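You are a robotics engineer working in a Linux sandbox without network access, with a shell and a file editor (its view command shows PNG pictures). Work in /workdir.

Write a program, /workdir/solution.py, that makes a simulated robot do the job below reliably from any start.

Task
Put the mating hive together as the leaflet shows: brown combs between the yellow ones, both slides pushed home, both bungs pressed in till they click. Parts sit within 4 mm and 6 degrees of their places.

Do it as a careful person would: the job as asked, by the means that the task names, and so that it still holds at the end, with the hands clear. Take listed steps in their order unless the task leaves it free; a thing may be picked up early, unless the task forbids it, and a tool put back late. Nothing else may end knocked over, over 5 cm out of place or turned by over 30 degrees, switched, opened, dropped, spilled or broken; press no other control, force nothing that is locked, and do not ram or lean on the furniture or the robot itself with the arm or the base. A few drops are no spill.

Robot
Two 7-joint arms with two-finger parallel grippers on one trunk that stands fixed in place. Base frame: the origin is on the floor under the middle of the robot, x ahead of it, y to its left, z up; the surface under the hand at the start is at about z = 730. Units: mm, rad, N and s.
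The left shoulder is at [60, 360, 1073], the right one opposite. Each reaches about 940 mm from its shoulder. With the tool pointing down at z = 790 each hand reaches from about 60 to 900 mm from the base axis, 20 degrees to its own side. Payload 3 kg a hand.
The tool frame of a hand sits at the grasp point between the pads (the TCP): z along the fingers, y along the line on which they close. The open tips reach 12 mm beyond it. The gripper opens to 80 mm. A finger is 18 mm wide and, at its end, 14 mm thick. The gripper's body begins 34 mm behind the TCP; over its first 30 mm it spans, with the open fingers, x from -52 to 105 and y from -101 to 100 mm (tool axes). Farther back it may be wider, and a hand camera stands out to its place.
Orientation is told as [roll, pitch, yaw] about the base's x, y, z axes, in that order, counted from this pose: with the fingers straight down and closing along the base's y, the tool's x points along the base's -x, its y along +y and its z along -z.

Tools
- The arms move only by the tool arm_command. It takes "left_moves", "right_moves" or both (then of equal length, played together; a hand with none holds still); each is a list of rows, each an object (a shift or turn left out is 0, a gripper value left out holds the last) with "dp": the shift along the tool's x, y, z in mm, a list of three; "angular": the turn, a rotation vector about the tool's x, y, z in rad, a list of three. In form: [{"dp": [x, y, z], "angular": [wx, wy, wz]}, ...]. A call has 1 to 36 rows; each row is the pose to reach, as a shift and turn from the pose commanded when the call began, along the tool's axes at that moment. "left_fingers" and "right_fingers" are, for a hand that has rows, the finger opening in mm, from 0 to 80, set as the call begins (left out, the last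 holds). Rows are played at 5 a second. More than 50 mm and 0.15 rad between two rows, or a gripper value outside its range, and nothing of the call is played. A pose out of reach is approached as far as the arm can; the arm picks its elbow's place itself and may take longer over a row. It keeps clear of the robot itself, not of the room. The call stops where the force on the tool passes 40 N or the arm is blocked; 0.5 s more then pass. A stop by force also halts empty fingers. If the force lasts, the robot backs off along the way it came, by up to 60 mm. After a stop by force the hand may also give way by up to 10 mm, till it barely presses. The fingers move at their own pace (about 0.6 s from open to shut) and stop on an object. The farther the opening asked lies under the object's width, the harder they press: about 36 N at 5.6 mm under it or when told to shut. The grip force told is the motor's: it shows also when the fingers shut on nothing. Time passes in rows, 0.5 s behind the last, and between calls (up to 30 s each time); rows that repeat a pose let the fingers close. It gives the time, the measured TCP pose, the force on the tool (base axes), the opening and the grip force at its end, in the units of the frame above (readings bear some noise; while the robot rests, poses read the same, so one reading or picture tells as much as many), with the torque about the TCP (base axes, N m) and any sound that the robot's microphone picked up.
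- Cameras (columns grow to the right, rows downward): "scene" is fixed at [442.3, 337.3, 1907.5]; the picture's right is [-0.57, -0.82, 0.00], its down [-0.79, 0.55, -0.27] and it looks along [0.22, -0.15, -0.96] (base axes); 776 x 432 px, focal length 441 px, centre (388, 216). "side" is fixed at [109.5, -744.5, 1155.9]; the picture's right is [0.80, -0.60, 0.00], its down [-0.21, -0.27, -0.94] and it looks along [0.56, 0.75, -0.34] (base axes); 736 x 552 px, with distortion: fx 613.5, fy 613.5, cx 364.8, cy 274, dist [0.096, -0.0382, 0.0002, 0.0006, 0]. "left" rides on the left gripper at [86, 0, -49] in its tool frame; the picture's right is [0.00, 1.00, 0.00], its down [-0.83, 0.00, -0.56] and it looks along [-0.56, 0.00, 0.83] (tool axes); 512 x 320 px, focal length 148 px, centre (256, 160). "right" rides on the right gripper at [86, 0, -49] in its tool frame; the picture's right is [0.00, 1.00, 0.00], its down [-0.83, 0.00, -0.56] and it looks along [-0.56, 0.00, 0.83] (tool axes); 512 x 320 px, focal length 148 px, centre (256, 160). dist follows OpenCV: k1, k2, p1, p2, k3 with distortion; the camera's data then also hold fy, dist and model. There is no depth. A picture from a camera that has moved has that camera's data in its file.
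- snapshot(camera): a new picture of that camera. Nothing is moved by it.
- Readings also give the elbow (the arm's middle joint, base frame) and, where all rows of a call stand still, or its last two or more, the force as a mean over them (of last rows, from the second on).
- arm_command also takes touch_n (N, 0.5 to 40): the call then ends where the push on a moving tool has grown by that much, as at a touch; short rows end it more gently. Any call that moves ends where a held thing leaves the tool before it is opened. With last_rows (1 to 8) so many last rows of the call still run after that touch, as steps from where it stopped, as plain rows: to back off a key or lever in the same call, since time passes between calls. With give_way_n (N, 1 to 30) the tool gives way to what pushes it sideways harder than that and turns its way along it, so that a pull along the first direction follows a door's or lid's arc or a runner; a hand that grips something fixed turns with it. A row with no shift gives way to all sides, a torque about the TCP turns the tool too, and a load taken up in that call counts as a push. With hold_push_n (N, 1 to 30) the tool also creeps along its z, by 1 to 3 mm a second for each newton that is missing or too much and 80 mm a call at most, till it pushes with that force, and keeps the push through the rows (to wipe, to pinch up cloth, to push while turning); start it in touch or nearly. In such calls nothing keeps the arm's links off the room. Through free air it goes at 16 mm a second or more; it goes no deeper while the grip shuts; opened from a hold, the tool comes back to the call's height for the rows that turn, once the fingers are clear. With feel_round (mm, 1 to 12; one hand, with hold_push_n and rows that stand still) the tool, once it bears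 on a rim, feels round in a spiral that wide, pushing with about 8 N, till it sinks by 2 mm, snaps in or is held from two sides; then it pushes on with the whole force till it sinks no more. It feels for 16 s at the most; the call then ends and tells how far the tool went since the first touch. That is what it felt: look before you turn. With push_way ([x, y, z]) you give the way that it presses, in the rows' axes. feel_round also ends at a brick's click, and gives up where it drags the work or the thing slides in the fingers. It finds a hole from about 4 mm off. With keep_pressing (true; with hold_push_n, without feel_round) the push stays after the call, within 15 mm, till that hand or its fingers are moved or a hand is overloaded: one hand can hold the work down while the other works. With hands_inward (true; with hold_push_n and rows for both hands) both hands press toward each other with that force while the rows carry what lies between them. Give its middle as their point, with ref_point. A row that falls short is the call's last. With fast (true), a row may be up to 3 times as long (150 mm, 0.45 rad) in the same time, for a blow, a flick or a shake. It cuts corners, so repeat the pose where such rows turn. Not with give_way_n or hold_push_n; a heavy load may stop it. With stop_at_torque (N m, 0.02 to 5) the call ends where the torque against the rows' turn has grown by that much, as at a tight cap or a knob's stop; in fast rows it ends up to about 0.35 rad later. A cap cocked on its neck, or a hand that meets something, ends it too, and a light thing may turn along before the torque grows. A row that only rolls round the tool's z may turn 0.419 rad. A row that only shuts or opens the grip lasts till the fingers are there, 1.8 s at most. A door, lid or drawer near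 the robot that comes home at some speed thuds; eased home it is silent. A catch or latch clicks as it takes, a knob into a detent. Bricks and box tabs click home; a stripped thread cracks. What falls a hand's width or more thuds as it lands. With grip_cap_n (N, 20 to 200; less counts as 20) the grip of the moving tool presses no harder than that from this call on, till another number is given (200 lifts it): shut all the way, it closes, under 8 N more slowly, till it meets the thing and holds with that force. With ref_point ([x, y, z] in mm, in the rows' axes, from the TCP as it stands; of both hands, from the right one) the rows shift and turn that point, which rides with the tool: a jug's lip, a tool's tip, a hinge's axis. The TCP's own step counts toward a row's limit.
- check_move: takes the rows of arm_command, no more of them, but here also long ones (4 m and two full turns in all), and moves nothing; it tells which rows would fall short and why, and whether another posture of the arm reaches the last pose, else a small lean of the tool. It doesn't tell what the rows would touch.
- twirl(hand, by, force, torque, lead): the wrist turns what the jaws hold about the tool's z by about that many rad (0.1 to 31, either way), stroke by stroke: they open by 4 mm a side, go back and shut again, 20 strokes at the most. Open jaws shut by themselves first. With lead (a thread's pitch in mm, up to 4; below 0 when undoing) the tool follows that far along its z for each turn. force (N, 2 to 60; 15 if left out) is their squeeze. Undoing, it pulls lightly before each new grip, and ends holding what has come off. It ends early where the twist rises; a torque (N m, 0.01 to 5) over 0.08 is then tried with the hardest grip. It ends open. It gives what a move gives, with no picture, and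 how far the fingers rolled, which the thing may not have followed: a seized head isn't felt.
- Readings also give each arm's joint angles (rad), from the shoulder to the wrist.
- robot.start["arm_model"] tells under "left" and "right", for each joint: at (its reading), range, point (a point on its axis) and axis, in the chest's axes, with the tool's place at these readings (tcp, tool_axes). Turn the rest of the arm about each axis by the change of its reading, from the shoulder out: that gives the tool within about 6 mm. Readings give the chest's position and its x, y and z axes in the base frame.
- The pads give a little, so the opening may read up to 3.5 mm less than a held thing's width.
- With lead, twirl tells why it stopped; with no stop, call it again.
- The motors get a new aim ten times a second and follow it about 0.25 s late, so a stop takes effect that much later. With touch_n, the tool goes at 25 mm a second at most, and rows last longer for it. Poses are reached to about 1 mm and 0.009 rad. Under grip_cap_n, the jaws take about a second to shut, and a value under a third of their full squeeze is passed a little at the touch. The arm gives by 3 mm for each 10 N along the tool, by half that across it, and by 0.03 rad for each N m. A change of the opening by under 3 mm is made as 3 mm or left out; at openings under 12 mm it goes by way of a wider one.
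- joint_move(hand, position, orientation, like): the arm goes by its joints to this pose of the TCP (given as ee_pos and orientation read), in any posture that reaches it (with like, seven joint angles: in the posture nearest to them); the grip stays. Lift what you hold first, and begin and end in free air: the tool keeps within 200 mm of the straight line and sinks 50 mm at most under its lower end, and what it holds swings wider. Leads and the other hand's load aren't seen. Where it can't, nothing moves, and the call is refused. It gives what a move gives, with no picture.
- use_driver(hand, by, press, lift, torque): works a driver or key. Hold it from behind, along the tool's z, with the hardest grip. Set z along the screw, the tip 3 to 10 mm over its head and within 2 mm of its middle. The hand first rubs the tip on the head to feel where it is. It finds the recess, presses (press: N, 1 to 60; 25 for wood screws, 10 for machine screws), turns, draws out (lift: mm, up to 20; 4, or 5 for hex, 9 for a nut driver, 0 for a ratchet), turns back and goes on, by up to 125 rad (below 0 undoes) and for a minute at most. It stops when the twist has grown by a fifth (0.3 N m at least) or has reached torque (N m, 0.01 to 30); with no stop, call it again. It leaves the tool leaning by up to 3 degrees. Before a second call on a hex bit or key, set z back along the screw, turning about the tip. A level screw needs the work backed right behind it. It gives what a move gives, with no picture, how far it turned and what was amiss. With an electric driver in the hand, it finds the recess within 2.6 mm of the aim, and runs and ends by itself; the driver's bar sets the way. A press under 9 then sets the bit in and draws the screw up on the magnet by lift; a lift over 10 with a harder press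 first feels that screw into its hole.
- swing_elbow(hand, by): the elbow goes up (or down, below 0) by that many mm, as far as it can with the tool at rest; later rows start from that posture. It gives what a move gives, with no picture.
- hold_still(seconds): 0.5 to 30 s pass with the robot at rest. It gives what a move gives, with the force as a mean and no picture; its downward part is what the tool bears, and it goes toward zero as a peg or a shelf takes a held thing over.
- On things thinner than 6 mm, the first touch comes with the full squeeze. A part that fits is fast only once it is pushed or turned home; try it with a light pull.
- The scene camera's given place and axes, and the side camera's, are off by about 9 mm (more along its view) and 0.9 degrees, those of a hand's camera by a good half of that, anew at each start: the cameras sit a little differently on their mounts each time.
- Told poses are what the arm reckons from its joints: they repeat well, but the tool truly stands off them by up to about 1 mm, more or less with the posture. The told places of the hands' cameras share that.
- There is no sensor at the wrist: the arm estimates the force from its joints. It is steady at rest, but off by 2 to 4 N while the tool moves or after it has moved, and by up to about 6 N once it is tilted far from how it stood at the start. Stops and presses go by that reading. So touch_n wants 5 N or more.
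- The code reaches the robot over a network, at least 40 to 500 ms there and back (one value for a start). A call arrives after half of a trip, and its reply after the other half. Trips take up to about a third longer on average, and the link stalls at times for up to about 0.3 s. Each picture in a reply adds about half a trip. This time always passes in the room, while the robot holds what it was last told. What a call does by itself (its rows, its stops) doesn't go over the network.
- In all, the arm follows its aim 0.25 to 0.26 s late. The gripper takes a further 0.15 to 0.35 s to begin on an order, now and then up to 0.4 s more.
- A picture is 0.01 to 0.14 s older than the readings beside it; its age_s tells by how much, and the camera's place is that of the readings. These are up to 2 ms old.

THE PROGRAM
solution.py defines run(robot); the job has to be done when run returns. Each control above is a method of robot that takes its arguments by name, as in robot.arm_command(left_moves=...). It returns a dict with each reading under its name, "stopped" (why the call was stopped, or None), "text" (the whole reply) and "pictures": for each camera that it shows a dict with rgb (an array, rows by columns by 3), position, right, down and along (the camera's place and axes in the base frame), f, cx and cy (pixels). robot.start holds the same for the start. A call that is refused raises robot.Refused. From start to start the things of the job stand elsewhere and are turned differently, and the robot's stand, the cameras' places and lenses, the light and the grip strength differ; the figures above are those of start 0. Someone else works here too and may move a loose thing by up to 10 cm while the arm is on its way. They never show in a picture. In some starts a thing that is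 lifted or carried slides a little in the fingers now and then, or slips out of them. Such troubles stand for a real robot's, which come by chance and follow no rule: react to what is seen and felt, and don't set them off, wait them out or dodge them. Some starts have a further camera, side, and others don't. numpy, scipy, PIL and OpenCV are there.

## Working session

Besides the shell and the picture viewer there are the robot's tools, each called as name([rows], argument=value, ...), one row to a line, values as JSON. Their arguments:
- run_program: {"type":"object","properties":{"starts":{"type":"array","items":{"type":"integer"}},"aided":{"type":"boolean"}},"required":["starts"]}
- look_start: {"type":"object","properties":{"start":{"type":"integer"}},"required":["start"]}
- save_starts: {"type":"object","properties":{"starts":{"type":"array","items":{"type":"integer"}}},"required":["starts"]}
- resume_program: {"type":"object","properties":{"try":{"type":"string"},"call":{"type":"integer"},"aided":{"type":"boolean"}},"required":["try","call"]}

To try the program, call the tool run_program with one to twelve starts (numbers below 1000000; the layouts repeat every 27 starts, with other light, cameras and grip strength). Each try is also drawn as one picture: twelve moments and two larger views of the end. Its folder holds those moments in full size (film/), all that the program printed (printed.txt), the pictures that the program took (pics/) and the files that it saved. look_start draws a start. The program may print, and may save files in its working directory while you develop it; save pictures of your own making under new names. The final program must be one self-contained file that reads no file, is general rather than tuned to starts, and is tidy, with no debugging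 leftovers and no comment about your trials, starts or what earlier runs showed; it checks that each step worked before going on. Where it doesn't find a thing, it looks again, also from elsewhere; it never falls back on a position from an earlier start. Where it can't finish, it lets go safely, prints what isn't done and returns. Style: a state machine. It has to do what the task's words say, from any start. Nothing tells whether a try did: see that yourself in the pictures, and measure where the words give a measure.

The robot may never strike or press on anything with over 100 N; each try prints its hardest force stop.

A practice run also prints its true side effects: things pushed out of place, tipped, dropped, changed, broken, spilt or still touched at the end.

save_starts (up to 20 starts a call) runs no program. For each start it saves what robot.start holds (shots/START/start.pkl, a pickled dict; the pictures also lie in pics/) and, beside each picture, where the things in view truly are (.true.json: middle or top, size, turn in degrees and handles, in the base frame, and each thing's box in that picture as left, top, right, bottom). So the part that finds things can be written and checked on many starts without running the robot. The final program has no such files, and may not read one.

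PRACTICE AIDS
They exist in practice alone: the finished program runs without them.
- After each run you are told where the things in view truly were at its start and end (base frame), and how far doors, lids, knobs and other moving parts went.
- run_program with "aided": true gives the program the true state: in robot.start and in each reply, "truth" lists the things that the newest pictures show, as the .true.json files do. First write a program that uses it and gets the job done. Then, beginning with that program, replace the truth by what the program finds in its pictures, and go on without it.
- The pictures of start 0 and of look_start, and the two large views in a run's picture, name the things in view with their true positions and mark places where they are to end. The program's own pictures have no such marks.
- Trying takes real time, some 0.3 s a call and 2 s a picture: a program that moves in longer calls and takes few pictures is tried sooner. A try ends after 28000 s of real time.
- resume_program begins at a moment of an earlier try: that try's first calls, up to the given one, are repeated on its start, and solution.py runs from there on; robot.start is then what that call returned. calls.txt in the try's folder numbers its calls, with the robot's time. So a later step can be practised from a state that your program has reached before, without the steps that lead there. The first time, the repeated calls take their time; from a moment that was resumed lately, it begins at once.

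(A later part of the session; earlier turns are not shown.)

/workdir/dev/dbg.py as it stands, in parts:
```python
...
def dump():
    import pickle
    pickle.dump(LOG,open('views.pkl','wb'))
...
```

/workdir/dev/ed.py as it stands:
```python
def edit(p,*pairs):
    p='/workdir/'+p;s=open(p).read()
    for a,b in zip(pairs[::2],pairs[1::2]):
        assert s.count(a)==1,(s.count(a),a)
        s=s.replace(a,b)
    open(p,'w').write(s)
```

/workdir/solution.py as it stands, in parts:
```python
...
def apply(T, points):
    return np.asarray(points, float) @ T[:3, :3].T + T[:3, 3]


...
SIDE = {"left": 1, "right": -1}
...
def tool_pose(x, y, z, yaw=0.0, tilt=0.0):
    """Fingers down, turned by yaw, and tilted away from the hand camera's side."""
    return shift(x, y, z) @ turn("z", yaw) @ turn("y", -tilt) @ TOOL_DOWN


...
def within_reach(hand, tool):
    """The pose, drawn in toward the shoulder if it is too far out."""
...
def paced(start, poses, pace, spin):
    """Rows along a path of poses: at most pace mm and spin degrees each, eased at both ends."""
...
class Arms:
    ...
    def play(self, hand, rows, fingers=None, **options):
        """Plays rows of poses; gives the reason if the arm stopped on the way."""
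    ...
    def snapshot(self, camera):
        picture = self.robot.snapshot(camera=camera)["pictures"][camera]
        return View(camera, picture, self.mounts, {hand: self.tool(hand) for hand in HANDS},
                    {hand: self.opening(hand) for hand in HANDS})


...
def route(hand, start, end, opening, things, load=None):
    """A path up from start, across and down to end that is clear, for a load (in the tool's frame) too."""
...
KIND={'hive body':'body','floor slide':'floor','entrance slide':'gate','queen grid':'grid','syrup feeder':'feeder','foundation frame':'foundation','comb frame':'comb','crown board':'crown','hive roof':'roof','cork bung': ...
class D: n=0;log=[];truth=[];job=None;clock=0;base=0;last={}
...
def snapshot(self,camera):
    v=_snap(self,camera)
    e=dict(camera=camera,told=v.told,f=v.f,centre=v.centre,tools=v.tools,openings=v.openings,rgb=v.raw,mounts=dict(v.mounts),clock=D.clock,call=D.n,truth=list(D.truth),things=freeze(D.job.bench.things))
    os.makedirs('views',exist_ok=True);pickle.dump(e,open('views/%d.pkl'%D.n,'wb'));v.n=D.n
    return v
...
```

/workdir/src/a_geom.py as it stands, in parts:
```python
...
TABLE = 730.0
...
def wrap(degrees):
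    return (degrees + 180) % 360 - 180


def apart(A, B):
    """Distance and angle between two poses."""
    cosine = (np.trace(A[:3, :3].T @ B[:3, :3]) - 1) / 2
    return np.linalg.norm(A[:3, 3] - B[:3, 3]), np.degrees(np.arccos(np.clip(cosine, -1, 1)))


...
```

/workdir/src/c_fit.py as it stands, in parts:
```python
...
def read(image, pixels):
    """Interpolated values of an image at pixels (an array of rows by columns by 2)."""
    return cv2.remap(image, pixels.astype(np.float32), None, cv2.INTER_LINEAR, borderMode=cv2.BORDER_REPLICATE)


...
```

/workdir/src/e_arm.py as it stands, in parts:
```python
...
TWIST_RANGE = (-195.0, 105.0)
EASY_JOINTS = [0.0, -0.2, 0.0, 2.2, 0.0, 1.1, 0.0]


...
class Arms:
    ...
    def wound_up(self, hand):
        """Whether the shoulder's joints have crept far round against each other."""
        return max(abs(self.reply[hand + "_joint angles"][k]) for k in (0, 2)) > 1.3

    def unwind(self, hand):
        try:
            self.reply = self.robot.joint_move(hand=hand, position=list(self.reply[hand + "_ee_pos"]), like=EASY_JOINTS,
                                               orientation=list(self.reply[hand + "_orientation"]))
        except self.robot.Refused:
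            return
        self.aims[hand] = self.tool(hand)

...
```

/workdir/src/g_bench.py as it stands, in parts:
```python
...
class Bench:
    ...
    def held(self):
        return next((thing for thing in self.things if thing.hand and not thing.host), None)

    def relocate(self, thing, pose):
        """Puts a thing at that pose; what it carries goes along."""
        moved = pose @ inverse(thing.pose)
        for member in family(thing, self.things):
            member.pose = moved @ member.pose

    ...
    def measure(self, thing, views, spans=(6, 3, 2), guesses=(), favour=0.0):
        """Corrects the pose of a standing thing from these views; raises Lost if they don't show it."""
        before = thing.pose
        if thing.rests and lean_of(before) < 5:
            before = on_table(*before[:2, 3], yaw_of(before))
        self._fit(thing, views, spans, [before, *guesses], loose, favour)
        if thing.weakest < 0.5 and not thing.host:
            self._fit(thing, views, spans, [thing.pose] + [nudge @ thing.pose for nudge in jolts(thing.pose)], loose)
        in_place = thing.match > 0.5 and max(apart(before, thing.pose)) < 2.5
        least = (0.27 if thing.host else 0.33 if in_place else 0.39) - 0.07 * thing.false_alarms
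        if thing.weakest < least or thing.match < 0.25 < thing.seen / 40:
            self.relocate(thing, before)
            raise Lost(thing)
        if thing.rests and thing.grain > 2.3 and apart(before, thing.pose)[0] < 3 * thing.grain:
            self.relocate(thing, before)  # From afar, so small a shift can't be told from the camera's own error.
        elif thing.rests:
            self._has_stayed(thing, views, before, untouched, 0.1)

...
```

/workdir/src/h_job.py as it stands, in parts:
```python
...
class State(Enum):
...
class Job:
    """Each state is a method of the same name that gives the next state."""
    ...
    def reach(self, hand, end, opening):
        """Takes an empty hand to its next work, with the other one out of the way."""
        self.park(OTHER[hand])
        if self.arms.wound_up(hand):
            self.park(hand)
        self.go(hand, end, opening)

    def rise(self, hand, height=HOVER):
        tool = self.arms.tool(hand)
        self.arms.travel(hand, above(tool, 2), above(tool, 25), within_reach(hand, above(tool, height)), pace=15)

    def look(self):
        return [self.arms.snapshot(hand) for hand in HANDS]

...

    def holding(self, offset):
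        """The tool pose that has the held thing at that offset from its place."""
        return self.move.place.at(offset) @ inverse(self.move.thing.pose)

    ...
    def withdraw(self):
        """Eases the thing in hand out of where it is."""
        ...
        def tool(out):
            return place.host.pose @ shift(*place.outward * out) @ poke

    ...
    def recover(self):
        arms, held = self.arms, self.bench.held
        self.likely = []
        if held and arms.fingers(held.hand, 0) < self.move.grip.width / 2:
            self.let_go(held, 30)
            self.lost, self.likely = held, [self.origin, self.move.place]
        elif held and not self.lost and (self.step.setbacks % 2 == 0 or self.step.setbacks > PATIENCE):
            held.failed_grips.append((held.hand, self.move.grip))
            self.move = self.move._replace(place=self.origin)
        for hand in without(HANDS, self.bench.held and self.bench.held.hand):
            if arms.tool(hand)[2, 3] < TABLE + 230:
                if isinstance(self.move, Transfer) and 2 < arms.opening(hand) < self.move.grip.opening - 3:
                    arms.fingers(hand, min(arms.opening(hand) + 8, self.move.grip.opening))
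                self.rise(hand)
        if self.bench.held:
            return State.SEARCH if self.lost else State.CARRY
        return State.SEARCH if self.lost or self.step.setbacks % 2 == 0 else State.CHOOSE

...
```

```bash
cd /workdir && cat > /tmp/e2.py <<'EOF'
exec(open('/workdir/dev/ed.py').read())
edit('src/g_bench.py','thing.grain > 2.3','thing.grain > 3.2',
'''        in_place = thing.match > 0.5 and max(apart(before, thing.pose)) < 2.5
        least = (0.27 if thing.host else 0.33 if in_place else 0.39) - 0.07 * thing.false_alarms
''','''        plausible = thing.match > 0.45 and (thing.seen > 200 or max(apart(before, thing.pose)) < 2.5)
        least = (0.27 if thing.host else 0.33 if plausible else 0.39) - 0.07 * thing.false_alarms
''')
EOF
python /tmp/e2.py; cat dev/sm; cat dev/lg; cat dev/sv.py; ls dev runs | tr '\n' ' '; dev/lg 028_start57 60 60 | cut -c1-220
```

```text
#!/usr/bin/env python
import sys,glob,re
for d in sorted(glob.glob('/workdir/runs/%s*'%sys.argv[1]),key=lambda d:int(d.split('start')[1])):
    L=open(d+'/log.txt').read().splitlines();st='';out=[];last=None;end=''
    for l in L:
        m=re.match(r'([A-Z_]+) \[(.*)\] (#\d+) (\d+s)',l)
        if m:
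            end=m[1]+m[3]+' '+m[4]
            if m[1]!='RECOVER':st=m[1]+m[3]
        elif re.match(r'[a-z][a-z 0-9]*: ',l):
            t=re.sub(r'the (left|right) arm stopped: (stopped in row \d+ \(\w+ hand\): )?','',l);t=re.sub('the force on the tool changed.*','TOUCH',t);t=re.sub(';.*','',t)
            key=(st.split('#')[0],t)
            if key==last: out[-1]+='+'
            else: out.append(st+' '+t)
            last=key
        elif l.startswith(('SKIP','Not done','   found','   NOTE')) or 'Error' in l: out.append(l.strip()[:110]);last=None
    print('==',d.split('/')[-1],end);[print('  ',o[:150]) for o in out[:int(sys.argv[2]) if len(sys.argv)>2 else 25]]
#!/bin/bash
# dev/lg RUN FROM [N]: log without the plain moves
awk -v n=$2 '/^[A-Z]+ \[/{split($0,a,"#");split(a[2],b," ");if(b[1]>=n)p=1} p' /workdir/runs/$1*/log.txt | grep -v "r  \[.*op[0-9.]* $\|_fingers': 80" | sed "s/'//g;s/left_//;s/right_//" | cut -c1-200 | head -${3:-100}
# sv.py RUN '[n,..]' scale cols [kinds|-] [crop]
exec(open('/workdir/dev/lib.py').read())
A=sys.argv;sc=float(A[3]);ims=[]
for n in eval(A[2]):
    r=A[1]
    if isinstance(n,tuple):r,n=n
    v=lv(r,n);K=A[5].split(',') if len(A)>5 else []
    G=[Edges(v,t,v.things,2) for t in v.things if t.kind in K or 'all' in K];im=overlay(v,[g for g in G if len(g.index)],sc)
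    if len(A)>6: x0,y0,x1,y1=[int(q*sc) for q in eval(A[6])];im=np.ascontiguousarray(im[y0:y1,x0:x1])
    cv2.putText(im,str(n),(5,22),0,.7,(0,255,255),2);ims.append(im)
mont(ims,int(A[4]))
dev: base0.py cases.py col.py col2.py dbg.py dbg2.py dims.py e1.py e2.py e3.py e4.py ed.py env.py episodes.pkl episodes.py fitdims.py leaf.pkl leaf.py lg lib.py m1.py p1.py p2.py p3.py refine.py rel.py show.py sm sv.py t_find.py t_fr.py t_held.py t_held2.py t_plan.py t_pres.py t_watch.py t_watch2.py t_why.py tp x1.py x2.py x3.py x4.py x5.py x6.py x7.py xb.py  runs: 003_start0 004_start0 005_start0 006_start17 006_start3 006_start5 007_start0 008_start0 009_start0 010_start0 011_start0 012_start9 013_start18 014_start28 014_start29 014_start34 014_start36 014_start37 014_start38 014_start41 014_start47 014_start50 014_start53 015_start10 016_start0 017_start0 018_start0 019_start0 019_start13 019_start16 019_start25 019_start4 019_start6 019_start8 019_start9 020_start16 021_start0 022_start0 023_start0 024_start0 024_start13 024_start6 024_start9 025_start0 026_start1 026_start11 026_start12 026_start17 026_start2 026_start3 027_start12 027_start14 027_start21 027_start5 028_start55 028_start56 028_start57 028_start61 028_start64 028_start65 028_start69 028_start71 028_start72 028_start75 PLAN [floor slide] #65 155s cpu26
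   plan floor left (598.1 11.3 730.0 y-83.7 l0.0) -> (761.1 -8.6 738.7 y-90.0 l0.1) grip [  0. -24.  17.] tilt 22
APPROACH [floor slide] #65 155s cpu27
     #67 165s l 22r {fingers: 45.0} [570.6, 8.0, 823.2] F[-0.6, 0.5, 2.4] op44.9  
   see v[68, 69] floor m0.78 w0.67 n340 d[ 0.2 -0.  -0. ] 0.1deg err[ 0.4 -0.5 -0.3] yaw-83/-84 tilt0
GRIP [floor slide] #69 165s cpu27
     #70 167s l 6r  [571.0, 8.1, 781.7] F[0.4, -0.1, 1.9] op44.9  
   see v[71] floor m0.78 w0.64 n244 d[ 0.3 -0.1  0. ] 0.1deg err[ 0.7 -0.6 -0.3] yaw-83/-84 tilt0
     #72 171s l 15r {touch_n: 9} [573.8, 8.5, 747.7] F[0.4, -0.1, 1.7] op44.9  
     #73 173s l 4r {fingers: 0.0} [574.1, 8.8, 747.1] F[-0.3, 1.2, 1.3] op23.8  
CARRY [floor slide] #73 173s cpu27
     #74 175s l 8r  [573.8, 8.6, 769.6] F[-0.9, 0.3, -0.3] op23.8  
     #75 178s l 13r  [602.6, -8.3, 780.4] F[0.3, 0.7, 1.1] op23.8  
INSERT [floor slide] #75 178s cpu27
   see v[76, 77] floor(held) m0.73 w0.66 n178 d[-0.2  0.3  0.2] 1.0deg err[ 0.8 -0.1 -0. ] yaw-89/-90 tilt1
   see v[76, 77] body m0.67 w0.61 n231 d[0.2 0.3 0. ] 0.1deg err[ 0.3 -0.6  0.5] yaw-89/-90 tilt0
     #78 181s l 9r {touch_n: 9} [604.4, -8.9, 755.0] F[-1.5, 0.9, 0.0] op23.8  
     #79 182s l 3r {touch_n: 9} [604.4, -8.6, 757.8] F[-0.3, -0.4, -1.2] op23.8  
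   see v[80, 81] floor(held) m0.75 w0.62 n204 d[ 0.5  0.1 -1.3] 1.1deg err[-0.3 -1.   1.2] yaw-90/-90 tilt1
   see v[80, 81] body m0.73 w0.65 n218 d[ 0.1  0.1 -0. ] 0.0deg err[ 0.4 -0.5  0.5] yaw-89/-90 tilt0
     #82 183s l 2r {touch_n: 9} [605.5, -8.6, 758.3] F[-1.2, 0.7, 0.1] op23.8  
   see v[83, 84] floor(held) m0.76 w0.63 n196 d[-0.4  0.4  0.4] 0.2deg err[0.2 0.4 0.9] yaw-90/-90 tilt1
   see v[83, 84] body m0.73 w0.66 n222 d[-0.   0.1 -0. ] 0.0deg err[ 0.4 -0.4  0.5] yaw-89/-90 tilt0
     #85 187s l 15r {touch_n: 8} [617.6, -8.0, 755.2] F[-0.9, 1.0, -0.1] op23.8  
   see v[86, 87] floor(held) m0.74 w0.58 n174 d[-0.6  0.3 -0.3] 0.7deg err[0.8 0.2 0.5] yaw-90/-90 tilt0
   see v[86, 87] body m0.73 w0.66 n221 d[ 0.1 -0.   0. ] 0.0deg err[ 0.5 -0.4  0.5] yaw-89/-90 tilt0
     #88 193s l 23r {touch_n: 10} [716.7, -8.4, 755.4] F[-0.3, 0.4, 0.4] op23.8  
   see v[89, 90] floor(held) m0.73 w0.56 n116 d[-0.2 -0.5  0.2] 0.7deg err[1.1 0.  0.1] yaw-89/-90 tilt0
   see v[89, 90] body m0.60 w0.51 n258 d[ 0.1 -0.2  0. ] 0.1deg err[ 0.6 -0.6  0.5] yaw-89/-90 tilt0
     #91 196s l 8r {touch_n: 7} [723.0, -8.4, 755.4] F[0.3, 0.9, -0.5] op23.8  
RELEASE [floor slide] #91 196s cpu28
     #92 197s l 4r {fingers: 45.0} [723.1, -8.3, 755.4] F[0.1, 0.5, 0.8] op44.6  
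     #93 199s l 7r  [720.4, -8.1, 806.9] F[-0.9, 0.3, -0.3] op44.6  
PLAN [floor slide] #93 199s cpu28
PUSH [floor slide] #93 199s cpu28
     #94 201s l 4r {fingers: 0.0} [694.1, -8.6, 810.8] F[0.8, 0.3, 0.9] op0.0  
   see v[95, 96] body m0.74 w0.66 n240 d[-0.2  0.2 -0. ] 0.1deg err[ 0.4 -0.4  0.5] yaw-90/-90 tilt0
   see v[95, 96] floor m0.78 w0.63 n202 d[ 0.  -0.1 -0.5] 0.8deg err[ 1.2  0.1 -0.1] yaw-89/-90 tilt0
   miss floor out 13.5 aside 0.9 deg 0.7 False
     #97 205s l 14r {touch_n: 9} [695.5, -7.7, 758.6] F[-1.2, 0.2, 1.3] op0.0  
     #98 209s l 16r {touch_n: 12} [719.6, -9.0, 758.0] F[-4.8, 0.5, 1.5] op0.0  
     #99 212s l 11r  [707.7, -7.7, 810.4] F[0.1, -0.3, 0.4] op0.0  
CHECK [floor slide] #99 212s cpu28
   see v[100, 101] body m0.68 w0.64 n316 d[ 1.6 -0.   0. ] 0.0deg err[ 0.  -0.4  0.5] yaw-89/-90 tilt0
   see v[100, 101] floor m0.79 w0.63 n219 d[ 0.4  0.  -0.8] 0.5deg err[ 0.8 -0.1 -0.4] yaw-89/-90 tilt0
   miss floor out -0.4 aside 1.1 deg 0.5 True
   miss floor out -0.4 aside 1.1 deg 0.5 True
CHOOSE [floor slide] #101 212s cpu28
PLAN [entrance slide] #101 212s cpu28
   plan gate left (626.4 -174.5 730.7 y-99.0 l43.1) -> (832.0 130.9 746.5 y-90.0 l0.0) grip [-18.   0.  67.] tilt 55
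APPROACH [entrance slide] #101 212s cpu28
     #102 217s l 21r {fingers: 34.0} [623.8, -206.8, 862.4] F[-1.0, 0.4, -1.5] op34.0  
   see v[103, 104] gate m0.61 w0.51 n101 d[ -2.8 -15.6 -15.4] 179.2deg err[-1.3 -1.4 -1.2] yaw82/83 tilt42
PLAN [entrance slide] #104 217s cpu29
   plan gate right (625.7 -173.8 731.3 y82.0 l45.0) -> (590.0 -38.9 730.5 y90.0 l14.0) grip [ 0.  0. 64.] tilt 50
APPROACH [entrance slide] #104 217s cpu29
     #106 228s r 16r {fingers: 68.0} [621.1, -219.3, 845.9] F[-1.9, -0.7, 3.7] op68.0  
   see v[107, 108] gate m0.79 w0.50 n45 d[ 0.6 -2.3  0.8] 179.4deg err[-0.7 -3.7 -0.4] yaw82/83 tilt42
PLAN [entrance slide] #108 228s cpu29
entrance slide: no way to do it
```

```bash
cd /workdir && grep -l "" runs/*/log.txt | wc -l; grep -h "left the\|leaves the\|slipped\|lost its" runs/02*/log.txt runs/01*/log.txt 2>/dev/null | cut -c1-260 | head -5; for f in runs/*/log.txt runs/014*/printed.txt; do grep -A12 -m6 -i "no longer\|slipp\|left the tool\|left the fing" $f | grep -i "^[a-z].*: \|TRUE\|   found" | cut -c1-210 | sed "s|^|$(basename $(dirname $f)) |"; done | head -70
```

```text
47
     #79 188s l 24r  [705.5, 18.9, 943.6] F[-2.3, 1.2, 0.4] op0.0 ['heard: thud, thud', 'stopped in row 12 (left hand): the held thing left the tool; the commanded pose is now the measured one'] 
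entrance slide: the left arm stopped: stopped in row 12 (left hand): the held thing left the tool; the commanded pose is now the measured one
     #428 878s l 26r  [828.3, 357.2, 898.6] F[-1.1, 0.3, 0.3] op0.0 ['heard: thud', 'stopped in row 8 (left hand): the held thing left the tool; the commanded pose is now the measured one'] 
crown board: the left arm stopped: stopped in row 8 (left hand): the held thing left the tool; the commanded pose is now the measured one
     #468 943s r 29r  [731.0, -332.4, 882.8] F[-0.8, 1.1, -0.1] op0.0 ['stopped in row 6 (right hand): the held thing left the tool; the commanded pose is now the measured one'] 
018_start0 brown comb 2: the left arm stopped: stopped in row 4 (left hand): the held thing left the tool; the commanded pose is now the measured one
018_start0 Not done: brown comb 2
018_start0 Not done: brown comb 1
018_start0 Not done: brown comb 3
018_start0 Not done: yellow frame by the grid
018_start0 Not done: yellow frame by the entrance
018_start0 Not done: crown board
018_start0 Not done: bung 1
018_start0 Not done: bung 2
018_start0 Not done: roof
019_start8 floor slide: the right arm stopped: stopped in row 8 (right hand): the held thing left the tool; the commanded pose is now the measured one
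019_start8    TRUE [('floor', [650.0, 0.0, 740.0], -90.0, 0)]
019_start8    found floor (601.4 -0.1 730.0 y-90.1 l0.0) 0.7880749959568719 err[-0.5 -0.2 -0.3] yaw-90/-90 tilt0
019_start8 floor slide: the right arm stopped: stopped in row 4 (right hand): the held thing left the tool; the commanded pose is now the measured one
019_start8    TRUE [('floor', [647.0, 2.0, 740.0], -91.0, 0)]
019_start8    found floor (598.6 2.5 730.0 y-91.2 l0.0) 0.7759487451314852 err[-0.3 -0.5 -0.3] yaw-91/-91 tilt0
026_start1 entrance slide: the left arm stopped: stopped in row 12 (left hand): the held thing left the tool; the commanded pose is now the measured one
026_start1    TRUE [('gate', [285.0, -129.0, 97.0], -41.0, 149)]
026_start17 crown board: the left arm stopped: stopped in row 8 (left hand): the held thing left the tool; the commanded pose is now the measured one
026_start17    TRUE [('crown', [842.0, 395.0, 743.0], -97.0, 0)]
026_start17    miss floor out 0.3 aside 0.7 deg 1.4 True
026_start17    miss gate out 0.7 aside 1.9 deg 1.8 True
026_start17    miss grid out 0.4 aside 1.0 deg 0.9 True
026_start17    miss feeder out 3.3 aside 1.4 deg 1.0 True
026_start17    miss comb out 0.3 aside 1.9 deg 0.7 True
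026_start17 bung 1: the right arm stopped: stopped in row 6 (right hand): the held thing left the tool; the commanded pose is now the measured one
026_start17    TRUE [('bung', [654.0, -479.0, 741.0], 10.0, 0), ('bung', [746.0, -328.0, 741.0], 32.0, 0)]
026_start17    miss floor out 0.3 aside 0.7 deg 1.4 True
026_start17    miss gate out 0.7 aside 1.9 deg 1.8 True
026_start17    miss grid out 0.4 aside 1.0 deg 0.9 True
026_start17    miss feeder out 3.3 aside 1.4 deg 1.0 True
026_start17    miss comb out 0.3 aside 1.9 deg 0.7 True
026_start2 floor slide: the left arm stopped: stopped in row 11 (left hand): the held thing left the tool; the commanded pose is now the measured one
026_start2    TRUE [('floor', [590.0, 85.0, 740.0], 56.0, 0)]
026_start2    found floor (629.5 58.1 730.0 y56.3 l0.0) m0.79 w0.71 err[-0.8 -0.1 -0.3] yaw56/56 tilt0
026_start2 yellow frame by the grid: the left arm stopped: stopped in row 6 (left hand): the held thing left the tool; the commanded pose is now the measured one
026_start2    TRUE [('foundation', [632.0, 296.0, 794.0], -92.0, 0), ('foundation', [636.0, 370.0, 796.0], -92.0, 9)]
026_start2    miss floor out -0.7 aside 1.3 deg 0.9 True
026_start2    miss gate out 0.9 aside 1.9 deg 1.5 True
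026_start2    miss grid out 1.1 aside 0.6 deg 0.1 True
026_start2    miss feeder out 0.8 aside 0.8 deg 0.2 True
026_start2    miss comb out -0.3 aside 0.8 deg 0.4 True
026_start2    miss comb out -0.2 aside 0.1 deg 0.2 True
026_start2    miss comb out -0.1 aside 0.1 deg 0.2 True
027_start12 yellow frame by the entrance: the left arm stopped: stopped in row 34 (left hand): the held thing left the tool; the commanded pose is now the measured one
027_start12    TRUE [('foundation', [714.0, -88.0, 805.0], 95.0, 0), ('foundation', [699.0, 151.0, 794.0], 139.0, 94)]
028_start61 entrance slide: the left arm stopped: stopped in row 13 (left hand): the held thing left the tool; the commanded pose is now the measured one
028_start61    TRUE [('gate', [623.0, 147.0, 737.0], 122.0, 71)]
028_start61    miss floor out 0.0 aside 0.0 deg 0.0 True
028_start61    found gate (604.0 183.3 731.9 y111.3 l69.0) m0.68 w0.50 err[-5.   0.5 -2. ] yaw111/122 tilt71
028_start61 feeder: the right arm stopped: stopped in row 5 (right hand): the held thing left the tool; the commanded pose is now the measured one
028_start61    TRUE [('feeder', [670.0, -504.0, 753.0], 78.0, 89)]
028_start72 bung 2: the right arm stopped: stopped in row 11 (right hand): the held thing left the tool; the commanded pose is now the measured one
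028_start72    TRUE [('bung', [637.0, -366.0, 741.0], 169.0, 0), ('bung', [730.0, 68.0, 866.0], 47.0, 0)]
028_start72    miss floor out 0.0 aside 0.0 deg 0.0 True
028_start72    miss gate out 0.0 aside 0.0 deg 0.0 True
028_start72    miss grid out 0.0 aside 0.0 deg 0.0 True
028_start72    miss feeder out 0.0 aside 0.0 deg 0.0 True
028_start72    miss comb out 0.0 aside 0.0 deg 0.0 True
028_start75 entrance slide: the left arm stopped: stopped in row 15 (left hand): the held thing left the tool; the commanded pose is now the measured one
028_start75    TRUE [('gate', [636.0, 0.0, 743.0], 7.0, 90)]
028_start75    miss floor out 0.0 aside 0.0 deg 0.0 True
028_start75    found gate (673.2 3.9 732.0 y-177.5 l90.0) m0.73 w0.60 err[ 0.3  1.5 -0.2] yaw-177/7 tilt90
```

```bash
cd /workdir && cat > /tmp/e3.py <<'EOF'
exec(open('/workdir/dev/ed.py').read())
edit('src/e_arm.py','EASY_JOINTS = [0.0, -0.2, 0.0, 2.2, 0.0, 1.1, 0.0]\n','',
'''    def unwind(self, hand):
        try:
            self.reply = self.robot.joint_move(hand=hand, position=list(self.reply[hand + "_ee_pos"]), like=EASY_JOINTS,
''','''    def unwind(self, hand):
        swing, nod, swivel, *rest = self.reply[hand + "_joint angles"]
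        like = [np.radians(wrap(np.degrees(swing + swivel))), nod * np.cos(swivel), 0.0, *rest]
        try:
            self.reply = self.robot.joint_move(hand=hand, position=list(self.reply[hand + "_ee_pos"]), like=like,
''')
edit('src/h_job.py','''        if self.bench.held:
            return State.SEARCH if self.lost else State.CARRY
''','''        if self.bench.held and arms.wound_up(held.hand):
            self.withdraw()
            self.rise(held.hand, max(TABLE + 300 - arms.tool(held.hand)[2, 3], 30))
            arms.unwind(held.hand)
        if self.bench.held:
            return State.SEARCH if self.lost else State.CARRY
''')
EOF
python /tmp/e3.py; python dev/sv.py 028_start57 '[103,104,107,108]' 2 2 gate,block,grid; grep -h "NOTE" runs/02[78]*/log.txt | cut -c1-150 | head
```

```text
     #423 NOTE joint_move [0.656, -0.572, -0.791, 2.562, -0.236, 0.86, -0.812] None
     #115 NOTE joint_move [0.658, -0.572, -0.782, 2.557, -0.243, 0.869, -0.798] None
     #107 NOTE joint_move [0.656, -0.578, -0.787, 2.567, -0.253, 0.853, -0.789] None
     #192 NOTE joint_move [0.661, -0.574, -0.792, 2.56, -0.246, 0.862, -0.803] None
     #396 NOTE joint_move [0.661, -0.574, -0.796, 2.56, -0.239, 0.864, -0.81] None
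     #247 NOTE joint_move [0.656, -0.567, -0.787, 2.564, -0.237, 0.859, -0.805] None
     #154 NOTE joint_move [0.66, -0.571, -0.791, 2.562, -0.246, 0.859, -0.805] None
```

View /workdir/v/a.png

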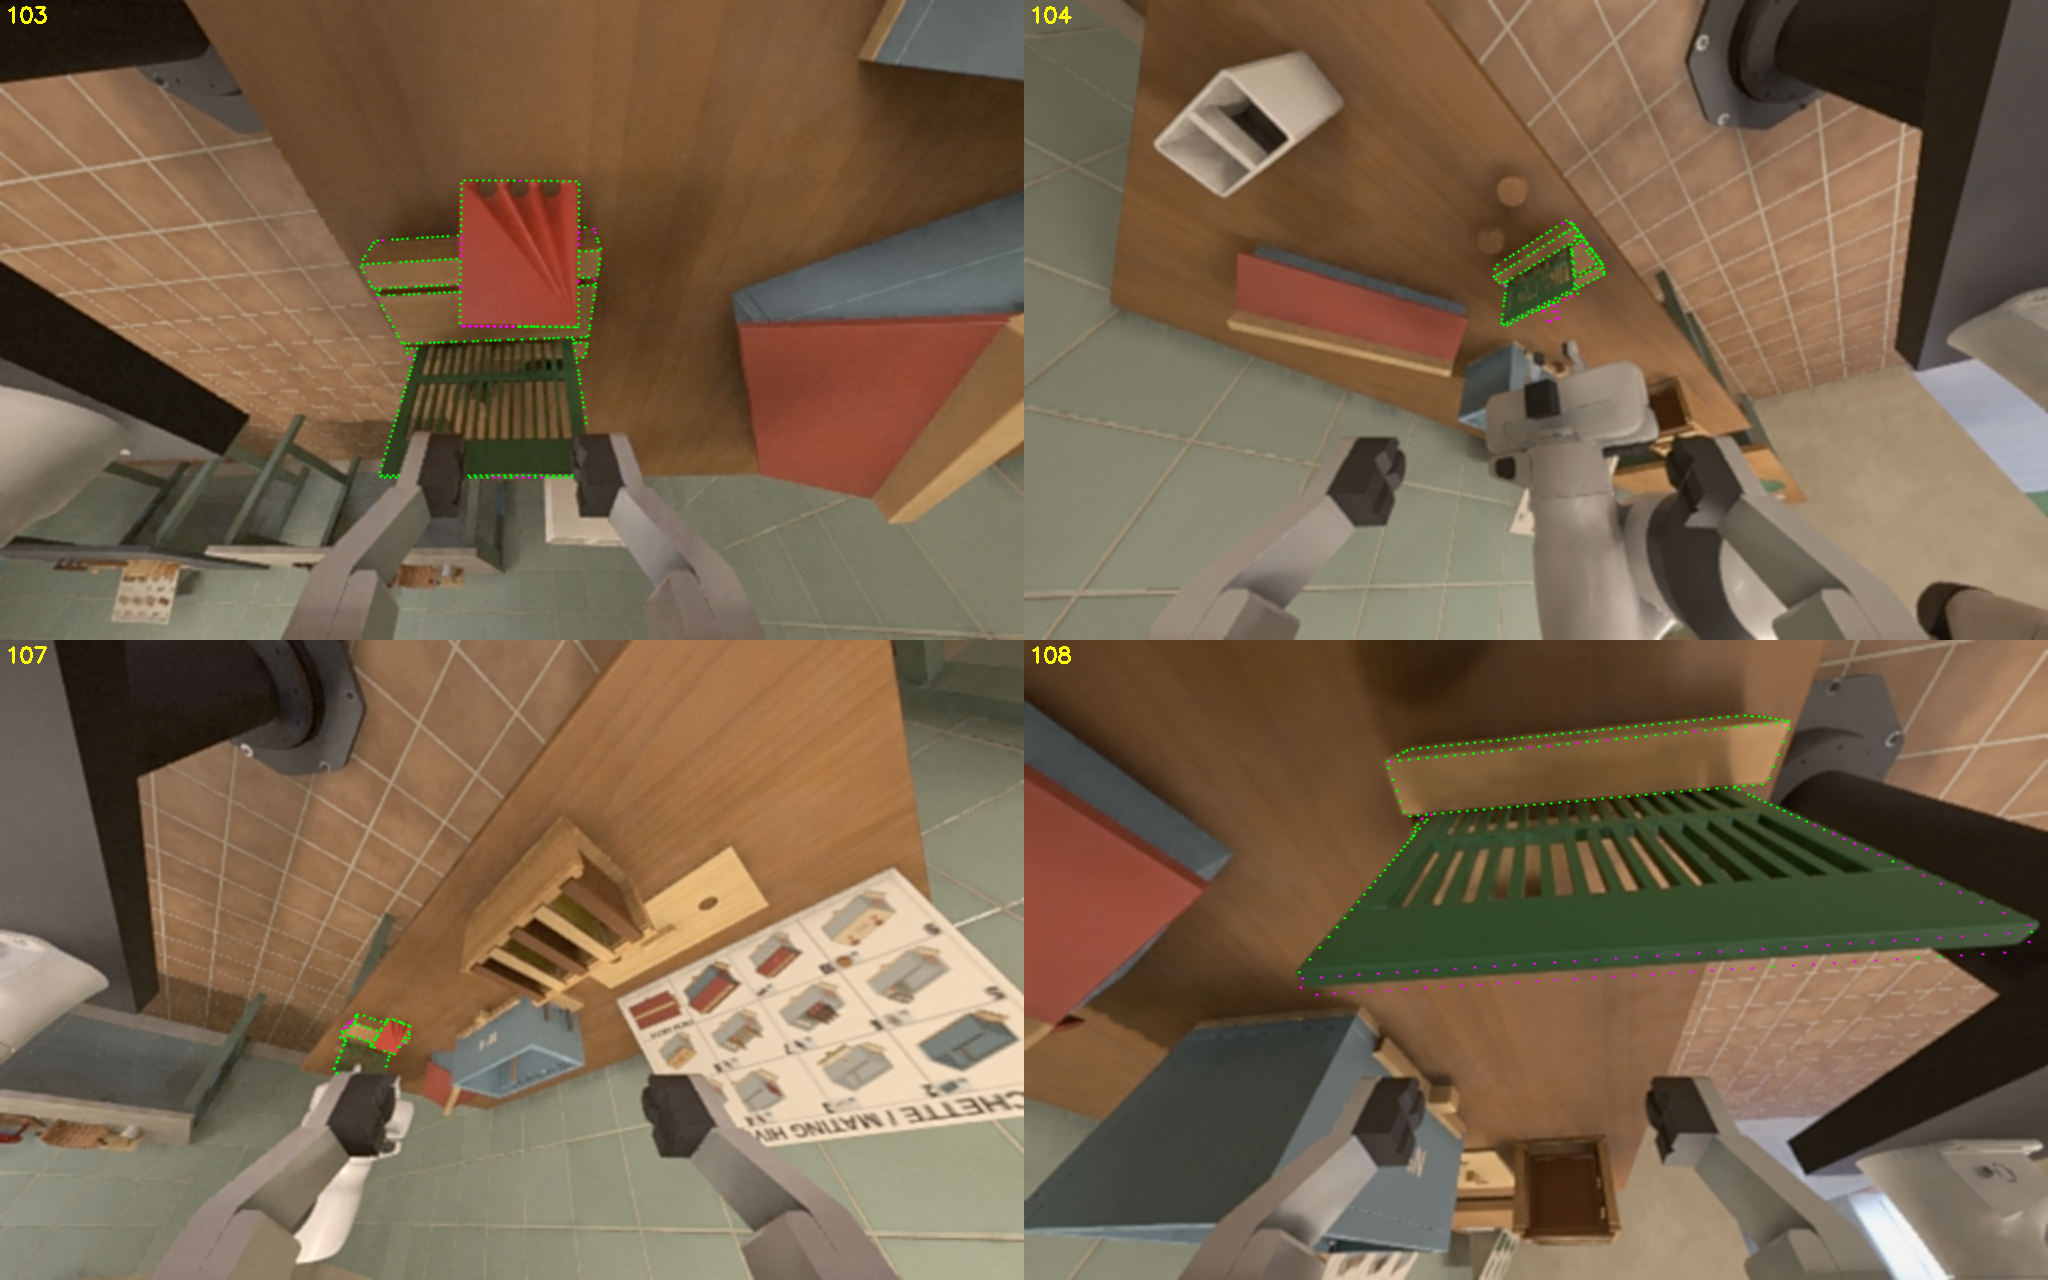

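```bash
cd /workdir && cat > /tmp/e4.py <<'EOF'
exec(open('/workdir/dev/ed.py').read())
edit('src/g_bench.py',
'''        if thing.rests and thing.grain > 3.2 and apart(before, thing.pose)[0] < 3 * thing.grain:
            self.relocate(thing, before)  # From afar, so small a shift can't be told from the camera's own error.
''','''        moved = np.linalg.norm(thing.middle - apply(before, thing.shape.middle))
        if thing.grain > 3.2 and moved < 3 * thing.grain and not thing.host:
            self.relocate(thing, before)  # From afar, so small a change can't be told from the camera's own error.
''')
edit('src/h_job.py','''    def holding(self, offset):''','''    def circle(self, spot):
        """Views of one spot on the bench from all round it."""
        hand, views = "left" if spot[1] > 0 else "right", []
        for x, y, yaw, tilt in ((-40, 110, -30, -10), (90, 110, -20, -10), (90, -100, 10, -10), (-40, -100, 20, -10)):
            end = tool_pose(max(spot[0], 600) + x, spot[1] + y * SIDE[hand], TABLE + 225, yaw * SIDE[hand], tilt)
            self.reach(hand, within_reach(hand, end), 80)
            views.append(self.arms.snapshot(hand))
        return views

    def holding(self, offset):''')
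EOF
python /tmp/e4.py
cat > dev/p4.py <<'EOF'

# ---- experiment: drop every part on its way, look at where it lands
import random
_carry=Job.carry;_choose=Job.choose
def choose(self):
    self.reviews=[]
    for s in self.steps:
        if s.kind in('floor','roof'): s.done=True
    return _choose(self)
def carry(self):
    thing,hand,grip,place,_=self.move;arms=self.arms
    if thing.kind in('crown',) or not place.host: return _carry(self)
    self.withdraw()
    path=route(hand,arms.tool(hand),self.holding(place.way[0]),grip.width,self.bench.standing,thing)
    rows=paced(arms.aims[hand],path,25,5);k=min(random.randint(5,18),len(rows)-2)
    arms.play(hand,rows[:k-1]);arms.play(hand,rows[k-1:k+2],fingers=min(grip.width+25,80))
    spot=apply(arms.tool(hand)@thing.pose,thing.shape.middle);was=arms.tool(hand)@thing.pose
    self.bench.things.remove(thing);self.step.done=True;thing.hand=None
    if arms.tool(hand)[2,3]<TABLE+230:self.rise(hand)
    arms.snapshot('scene');L=[u for u in D.truth if KIND.get(u['name'])==thing.kind]
    V=self.look()
    try:V+=self.circle(spot)
    except Trouble as e:print('circle',e)
    s=arms.snapshot('scene')
    print('DROP',thing.kind,k,len(rows),spot.round(),[v.n for v in V],[(u['centre'],u['yaw'],u['tilt']) for u in L])
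    DR.append(dict(kind=thing.kind,k=k,was=was,views=[v.n for v in V],scene=s.n,truth=L));pickle.dump(DR,open('drops.pkl','wb'))
    return State.CHOOSE
DR=[];Job.carry=carry;Job.choose=choose
def search(self):
    self.step.done=True;return State.CHOOSE
Job.search=search
EOF
./mk2 "dict(calls=900,sb=3)"; cat dev/p4.py >> solution.py; python -m py_compile solution.py
```

```text
(no output)
```

run_program(starts=[4,8,16,19,20,24], aided=true)

```text
start 4: the program ran to its end; ended at 504 s after 300 calls; force stops 0; side effects: none; picture: runs/029_start4/film.png
truly, at the start (base frame, mm): hive body middle [828.0, 88.0, 792.0], turned -98.0 degrees; floor slide middle [634.0, 66.0, 740.0], turned -87.0 degrees; entrance slide middle [631.0, -127.0, 772.0], turned -98.0 degrees; queen grid middle [622.0, -190.0, 788.0], turned -98.0 degrees; syrup feeder middle [671.0, -263.0, 779.0], turned -83.0 degrees; foundation frame middle [646.0, 346.0, 794.0], turned -92.0 degrees; comb frame middle [649.0, 466.0, 794.0], turned -92.0 degrees; comb frame middle [647.0, 386.0, 794.0], turned -92.0 degrees; comb frame middle [645.0, 306.0, 794.0], turned -92.0 degrees; foundation frame middle [648.0, 426.0, 794.0], turned -92.0 degrees; crown board middle [840.0, 470.0, 743.0], turned -94.0 degrees; hive roof middle [852.0, -343.0, 775.0], turned -93.0 degrees; cork bung middle [574.0, -318.0, 741.0], turned 35.0 degrees; cork bung middle [682.0, -337.0, 741.0], turned -8.0 degrees; slotted block middle [626.0, -164.0, 743.0], turned -98.0 degrees; frame rack middle [647.0, 386.0, 783.0], turned -92.0 degrees
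truly, at the end (base frame, mm): hive body middle [810.0, 10.0, 792.0], turned -90.0 degrees; floor slide middle [634.0, 66.0, 740.0], turned -86.0 degrees; entrance slide middle [795.0, 30.0, 753.0], turned -103.0 degrees; queen grid middle [743.0, -206.0, 755.0], turned 177.0 degrees; syrup feeder middle [642.0, -245.0, 779.0], turned -93.0 degrees; foundation frame middle [646.0, 346.0, 794.0], turned -92.0 degrees; comb frame middle [654.0, 452.0, 800.0], turned -92.0 degrees; comb frame middle [652.0, 375.0, 801.0], turned -95.0 degrees; comb frame middle [622.0, 190.0, 747.0], turned 26.0 degrees; foundation frame middle [648.0, 426.0, 794.0], turned -92.0 degrees; crown board middle [810.0, -8.0, 868.0], turned 90.0 degrees; hive roof middle [852.0, -344.0, 775.0], turned -93.0 degrees; cork bung middle [665.0, -73.0, 741.0], turned -2.0 degrees; cork bung middle [788.0, -129.0, 874.0], turned -33.0 degrees; frame rack middle [647.0, 386.0, 783.0], turned -92.0 degrees; slotted block middle [625.0, -164.0, 743.0], turned -98.0 degrees

start 8: the program ran to its end; ended at 523 s after 318 calls; force stops 1, the hardest at 53 N; side effects: none; picture: runs/029_start8/film.png
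truly, at the start (base frame, mm): hive body middle [847.0, -12.0, 792.0], turned -98.0 degrees; floor slide middle [623.0, -95.0, 740.0], turned -88.0 degrees; entrance slide middle [650.0, -249.0, 772.0], turned -92.0 degrees; queen grid middle [648.0, -313.0, 788.0], turned -92.0 degrees; syrup feeder middle [629.0, -399.0, 779.0], turned -91.0 degrees; foundation frame middle [609.0, 195.0, 794.0], turned -98.0 degrees; comb frame middle [626.0, 313.0, 794.0], turned -98.0 degrees; comb frame middle [614.0, 234.0, 794.0], turned -98.0 degrees; comb frame middle [603.0, 155.0, 794.0], turned -98.0 degrees; foundation frame middle [620.0, 274.0, 794.0], turned -98.0 degrees; crown board middle [835.0, 414.0, 743.0], turned 64.0 degrees; hive roof middle [863.0, -381.0, 775.0], turned -75.0 degrees; cork bung middle [620.0, -491.0, 741.0], turned -14.0 degrees; cork bung middle [694.0, -504.0, 741.0], turned -11.0 degrees; slotted block middle [649.0, -286.0, 743.0], turned -92.0 degrees; frame rack middle [614.0, 234.0, 783.0], turned -98.0 degrees
truly, at the end (base frame, mm): hive body middle [788.0, 8.0, 792.0], turned -85.0 degrees; floor slide middle [622.0, -95.0, 740.0], turned -88.0 degrees; entrance slide middle [683.0, -44.0, 736.0], turned -157.0 degrees; queen grid middle [802.0, -107.0, 857.0], turned -60.0 degrees; syrup feeder middle [655.0, -294.0, 805.0], turned -85.0 degrees; foundation frame middle [611.0, 188.0, 794.0], turned -102.0 degrees; comb frame middle [787.0, -140.0, 875.0], turned 120.0 degrees; comb frame middle [788.0, 22.0, 798.0], turned 29.0 degrees; comb frame middle [600.0, 155.0, 843.0], turned -101.0 degrees; foundation frame middle [627.0, 265.0, 794.0], turned -102.0 degrees; crown board middle [792.0, -10.0, 870.0], turned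 95.0 degrees; hive roof middle [863.0, -381.0, 775.0], turned -75.0 degrees; cork bung middle [590.0, -490.0, 747.0], turned -100.0 degrees; cork bung middle [756.0, -409.0, 741.0], turned 72.0 degrees; frame rack middle [619.0, 226.0, 783.0], turned -102.0 degrees; slotted block middle [649.0, -284.0, 743.0], turned -91.0 degrees

start 16: the program ran to its end; ended at 477 s after 257 calls; force stops 0; side effects: hive frame0 on the floor; hive frame2 is still touched; hive cover is still touched; picture: runs/029_start16/film.png
truly, at the start (base frame, mm): hive body middle [808.0, 29.0, 792.0], turned -89.0 degrees; floor slide middle [611.0, 1.0, 740.0], turned -92.0 degrees; entrance slide middle [661.0, -168.0, 772.0], turned -107.0 degrees; queen grid middle [642.0, -229.0, 788.0], turned -107.0 degrees; syrup feeder middle [587.0, -341.0, 779.0], turned -92.0 degrees; foundation frame middle [612.0, 228.0, 794.0], turned -90.0 degrees; comb frame middle [612.0, 348.0, 794.0], turned -90.0 degrees; comb frame middle [612.0, 268.0, 794.0], turned -90.0 degrees; comb frame middle [613.0, 188.0, 794.0], turned -90.0 degrees; foundation frame middle [612.0, 308.0, 794.0], turned -90.0 degrees; crown board middle [809.0, 401.0, 743.0], turned 101.0 degrees; hive roof middle [916.0, -346.0, 775.0], turned 130.0 degrees; cork bung middle [680.0, -320.0, 741.0], turned -20.0 degrees; cork bung middle [697.0, -401.0, 741.0], turned -124.0 degrees; frame rack middle [612.0, 268.0, 783.0], turned -90.0 degrees; slotted block middle [650.0, -204.0, 743.0], turned -107.0 degrees
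truly, at the end (base frame, mm): hive body middle [781.0, 9.0, 792.0], turned -90.0 degrees; floor slide middle [611.0, 1.0, 740.0], turned -91.0 degrees; entrance slide middle [681.0, -51.0, 747.0], turned -172.0 degrees; queen grid middle [784.0, -65.0, 858.0], turned 117.0 degrees; syrup feeder middle [477.0, -71.0, 23.0], turned -25.0 degrees; foundation frame middle [454.0, -368.0, 8.0], turned -163.0 degrees; comb frame middle [767.0, 300.0, 761.0], turned 96.0 degrees; comb frame middle [-22.0, -166.0, 100.0], turned -106.0 degrees; comb frame middle [783.0, 12.0, 857.0], turned -60.0 degrees; foundation frame middle [819.0, 234.0, 738.0], turned 36.0 degrees; crown board middle [811.0, 400.0, 755.0], turned 101.0 degrees; hive roof middle [916.0, -346.0, 775.0], turned 130.0 degrees; cork bung middle [680.0, -320.0, 741.0], turned -20.0 degrees; cork bung middle [697.0, -401.0, 741.0], turned -124.0 degrees; frame rack middle [612.0, 268.0, 783.0], turned -90.0 degrees; leaflet middle [1089.0, 329.0, 863.0], turned -98.0 degrees

start 19: the program ran to its end; ended at 489 s after 279 calls; force stops 0; side effects: hive grid on the floor; hive cover is still touched; picture: runs/029_start19/film.png
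truly, at the start (base frame, mm): hive body middle [818.0, 22.0, 792.0], turned -89.0 degrees; floor slide middle [618.0, 12.0, 740.0], turned -75.0 degrees; entrance slide middle [650.0, -161.0, 772.0], turned -87.0 degrees; queen grid middle [653.0, -225.0, 788.0], turned -87.0 degrees; syrup feeder middle [694.0, -345.0, 779.0], turned -98.0 degrees; foundation frame middle [634.0, 255.0, 794.0], turned -78.0 degrees; comb frame middle [610.0, 373.0, 794.0], turned -78.0 degrees; comb frame middle [626.0, 295.0, 794.0], turned -78.0 degrees; comb frame middle [642.0, 216.0, 794.0], turned -78.0 degrees; foundation frame middle [618.0, 334.0, 794.0], turned -78.0 degrees; crown board middle [834.0, 363.0, 743.0], turned -79.0 degrees; hive roof middle [949.0, -300.0, 775.0], turned -23.0 degrees; cork bung middle [590.0, -317.0, 741.0], turned -6.0 degrees; cork bung middle [725.0, -470.0, 741.0], turned 7.0 degrees; frame rack middle [626.0, 295.0, 783.0], turned -78.0 degrees; slotted block middle [652.0, -199.0, 743.0], turned -87.0 degrees
truly, at the end (base frame, mm): hive body middle [799.0, 17.0, 792.0], turned -85.0 degrees; floor slide middle [618.0, 12.0, 740.0], turned -75.0 degrees; entrance slide middle [784.0, 53.0, 761.0], turned 133.0 degrees; queen grid middle [146.0, -791.0, 2.0], turned -36.0 degrees; syrup feeder middle [793.0, -69.0, 799.0], turned 20.0 degrees; foundation frame middle [804.0, -13.0, 862.0], turned -8.0 degrees; comb frame middle [610.0, 363.0, 846.0], turned 92.0 degrees; comb frame middle [652.0, 199.0, 783.0], turned -105.0 degrees; comb frame middle [684.0, 139.0, 775.0], turned -65.0 degrees; foundation frame middle [617.0, 333.0, 794.0], turned -78.0 degrees; crown board middle [801.0, 1.0, 884.0], turned -85.0 degrees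; hive roof middle [949.0, -300.0, 775.0], turned -23.0 degrees; cork bung middle [590.0, -317.0, 741.0], turned -6.0 degrees; cork bung middle [725.0, -470.0, 741.0], turned 7.0 degrees; slotted block middle [652.0, -197.0, 743.0], turned -87.0 degrees; frame rack middle [626.0, 294.0, 783.0], turned -79.0 degrees

start 20: the program ran to its end; ended at 678 s after 341 calls; force stops 0; side effects: none; picture: runs/029_start20/film.png
truly, at the start (base frame, mm): hive body middle [835.0, 6.0, 792.0], turned -74.0 degrees; floor slide middle [616.0, 13.0, 740.0], turned -91.0 degrees; entrance slide middle [727.0, -204.0, 772.0], turned -103.0 degrees; queen grid middle [712.0, -267.0, 788.0], turned -103.0 degrees; syrup feeder middle [645.0, -458.0, 779.0], turned 144.0 degrees; foundation frame middle [603.0, 270.0, 794.0], turned -97.0 degrees; comb frame middle [618.0, 389.0, 794.0], turned -97.0 degrees; comb frame middle [608.0, 309.0, 794.0], turned -97.0 degrees; comb frame middle [598.0, 230.0, 794.0], turned -97.0 degrees; foundation frame middle [613.0, 349.0, 794.0], turned -97.0 degrees; crown board middle [793.0, 378.0, 743.0], turned -90.0 degrees; hive roof middle [947.0, -361.0, 775.0], turned 73.0 degrees; cork bung middle [569.0, -357.0, 741.0], turned 161.0 degrees; cork bung middle [757.0, -394.0, 741.0], turned 28.0 degrees; frame rack middle [608.0, 309.0, 783.0], turned -97.0 degrees; slotted block middle [718.0, -241.0, 743.0], turned -103.0 degrees
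truly, at the end (base frame, mm): hive body middle [790.0, 7.0, 792.0], turned -90.0 degrees; floor slide middle [616.0, 13.0, 740.0], turned -91.0 degrees; entrance slide middle [644.0, -162.0, 743.0], turned -47.0 degrees; queen grid middle [787.0, -121.0, 861.0], turned -89.0 degrees; syrup feeder middle [645.0, -458.0, 779.0], turned 144.0 degrees; foundation frame middle [607.0, 271.0, 784.0], turned -147.0 degrees; comb frame middle [862.0, 234.0, 738.0], turned 119.0 degrees; comb frame middle [710.0, 176.0, 757.0], turned 118.0 degrees; comb frame middle [786.0, 24.0, 786.0], turned 14.0 degrees; foundation frame middle [785.0, -42.0, 853.0], turned -120.0 degrees; crown board middle [794.0, 377.0, 752.0], turned -90.0 degrees; hive roof middle [947.0, -361.0, 775.0], turned 73.0 degrees; cork bung middle [581.0, -22.0, 751.0], turned -86.0 degrees; cork bung middle [666.0, 138.0, 746.0], turned 37.0 degrees; frame rack middle [607.0, 310.0, 783.0], turned -97.0 degrees; slotted block middle [724.0, -246.0, 743.0], turned -105.0 degrees

start 24: the program ran to its end; ended at 568 s after 306 calls; force stops 1, the hardest at 40 N; side effects: none; picture: runs/029_start24/film.png
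truly, at the start (base frame, mm): hive body middle [850.0, 46.0, 792.0], turned -93.0 degrees; floor slide middle [649.0, -21.0, 740.0], turned -103.0 degrees; entrance slide middle [672.0, -205.0, 772.0], turned -73.0 degrees; queen grid middle [690.0, -266.0, 788.0], turned -73.0 degrees; syrup feeder middle [728.0, -492.0, 779.0], turned 55.0 degrees; foundation frame middle [597.0, 234.0, 794.0], turned -90.0 degrees; comb frame middle [598.0, 354.0, 794.0], turned -90.0 degrees; comb frame middle [597.0, 274.0, 794.0], turned -90.0 degrees; comb frame middle [597.0, 194.0, 794.0], turned -90.0 degrees; foundation frame middle [598.0, 314.0, 794.0], turned -90.0 degrees; crown board middle [827.0, 362.0, 743.0], turned -89.0 degrees; hive roof middle [928.0, -286.0, 775.0], turned -178.0 degrees; cork bung middle [615.0, -420.0, 741.0], turned -20.0 degrees; cork bung middle [712.0, -341.0, 741.0], turned -31.0 degrees; slotted block middle [682.0, -241.0, 743.0], turned -73.0 degrees; frame rack middle [597.0, 274.0, 783.0], turned -90.0 degrees
truly, at the end (base frame, mm): hive body middle [829.0, 47.0, 792.0], turned -85.0 degrees; floor slide middle [649.0, -21.0, 740.0], turned -103.0 degrees; entrance slide middle [662.0, -145.0, 737.0], turned -84.0 degrees; queen grid middle [829.0, 36.0, 750.0], turned -84.0 degrees; syrup feeder middle [729.0, -492.0, 779.0], turned 55.0 degrees; foundation frame middle [597.0, 233.0, 794.0], turned -90.0 degrees; comb frame middle [597.0, 353.0, 794.0], turned -90.0 degrees; comb frame middle [594.0, 285.0, 845.0], turned -103.0 degrees; comb frame middle [592.0, 200.0, 800.0], turned -77.0 degrees; foundation frame middle [597.0, 313.0, 794.0], turned -90.0 degrees; crown board middle [827.0, 362.0, 743.0], turned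 -89.0 degrees; hive roof middle [928.0, -286.0, 775.0], turned -178.0 degrees; cork bung middle [613.0, 47.0, 758.0], turned -3.0 degrees; cork bung middle [527.0, -161.0, 741.0], turned 5.0 degrees; frame rack middle [597.0, 272.0, 783.0], turned -90.0 degrees; slotted block middle [683.0, -242.0, 743.0], turned -73.0 degrees
```

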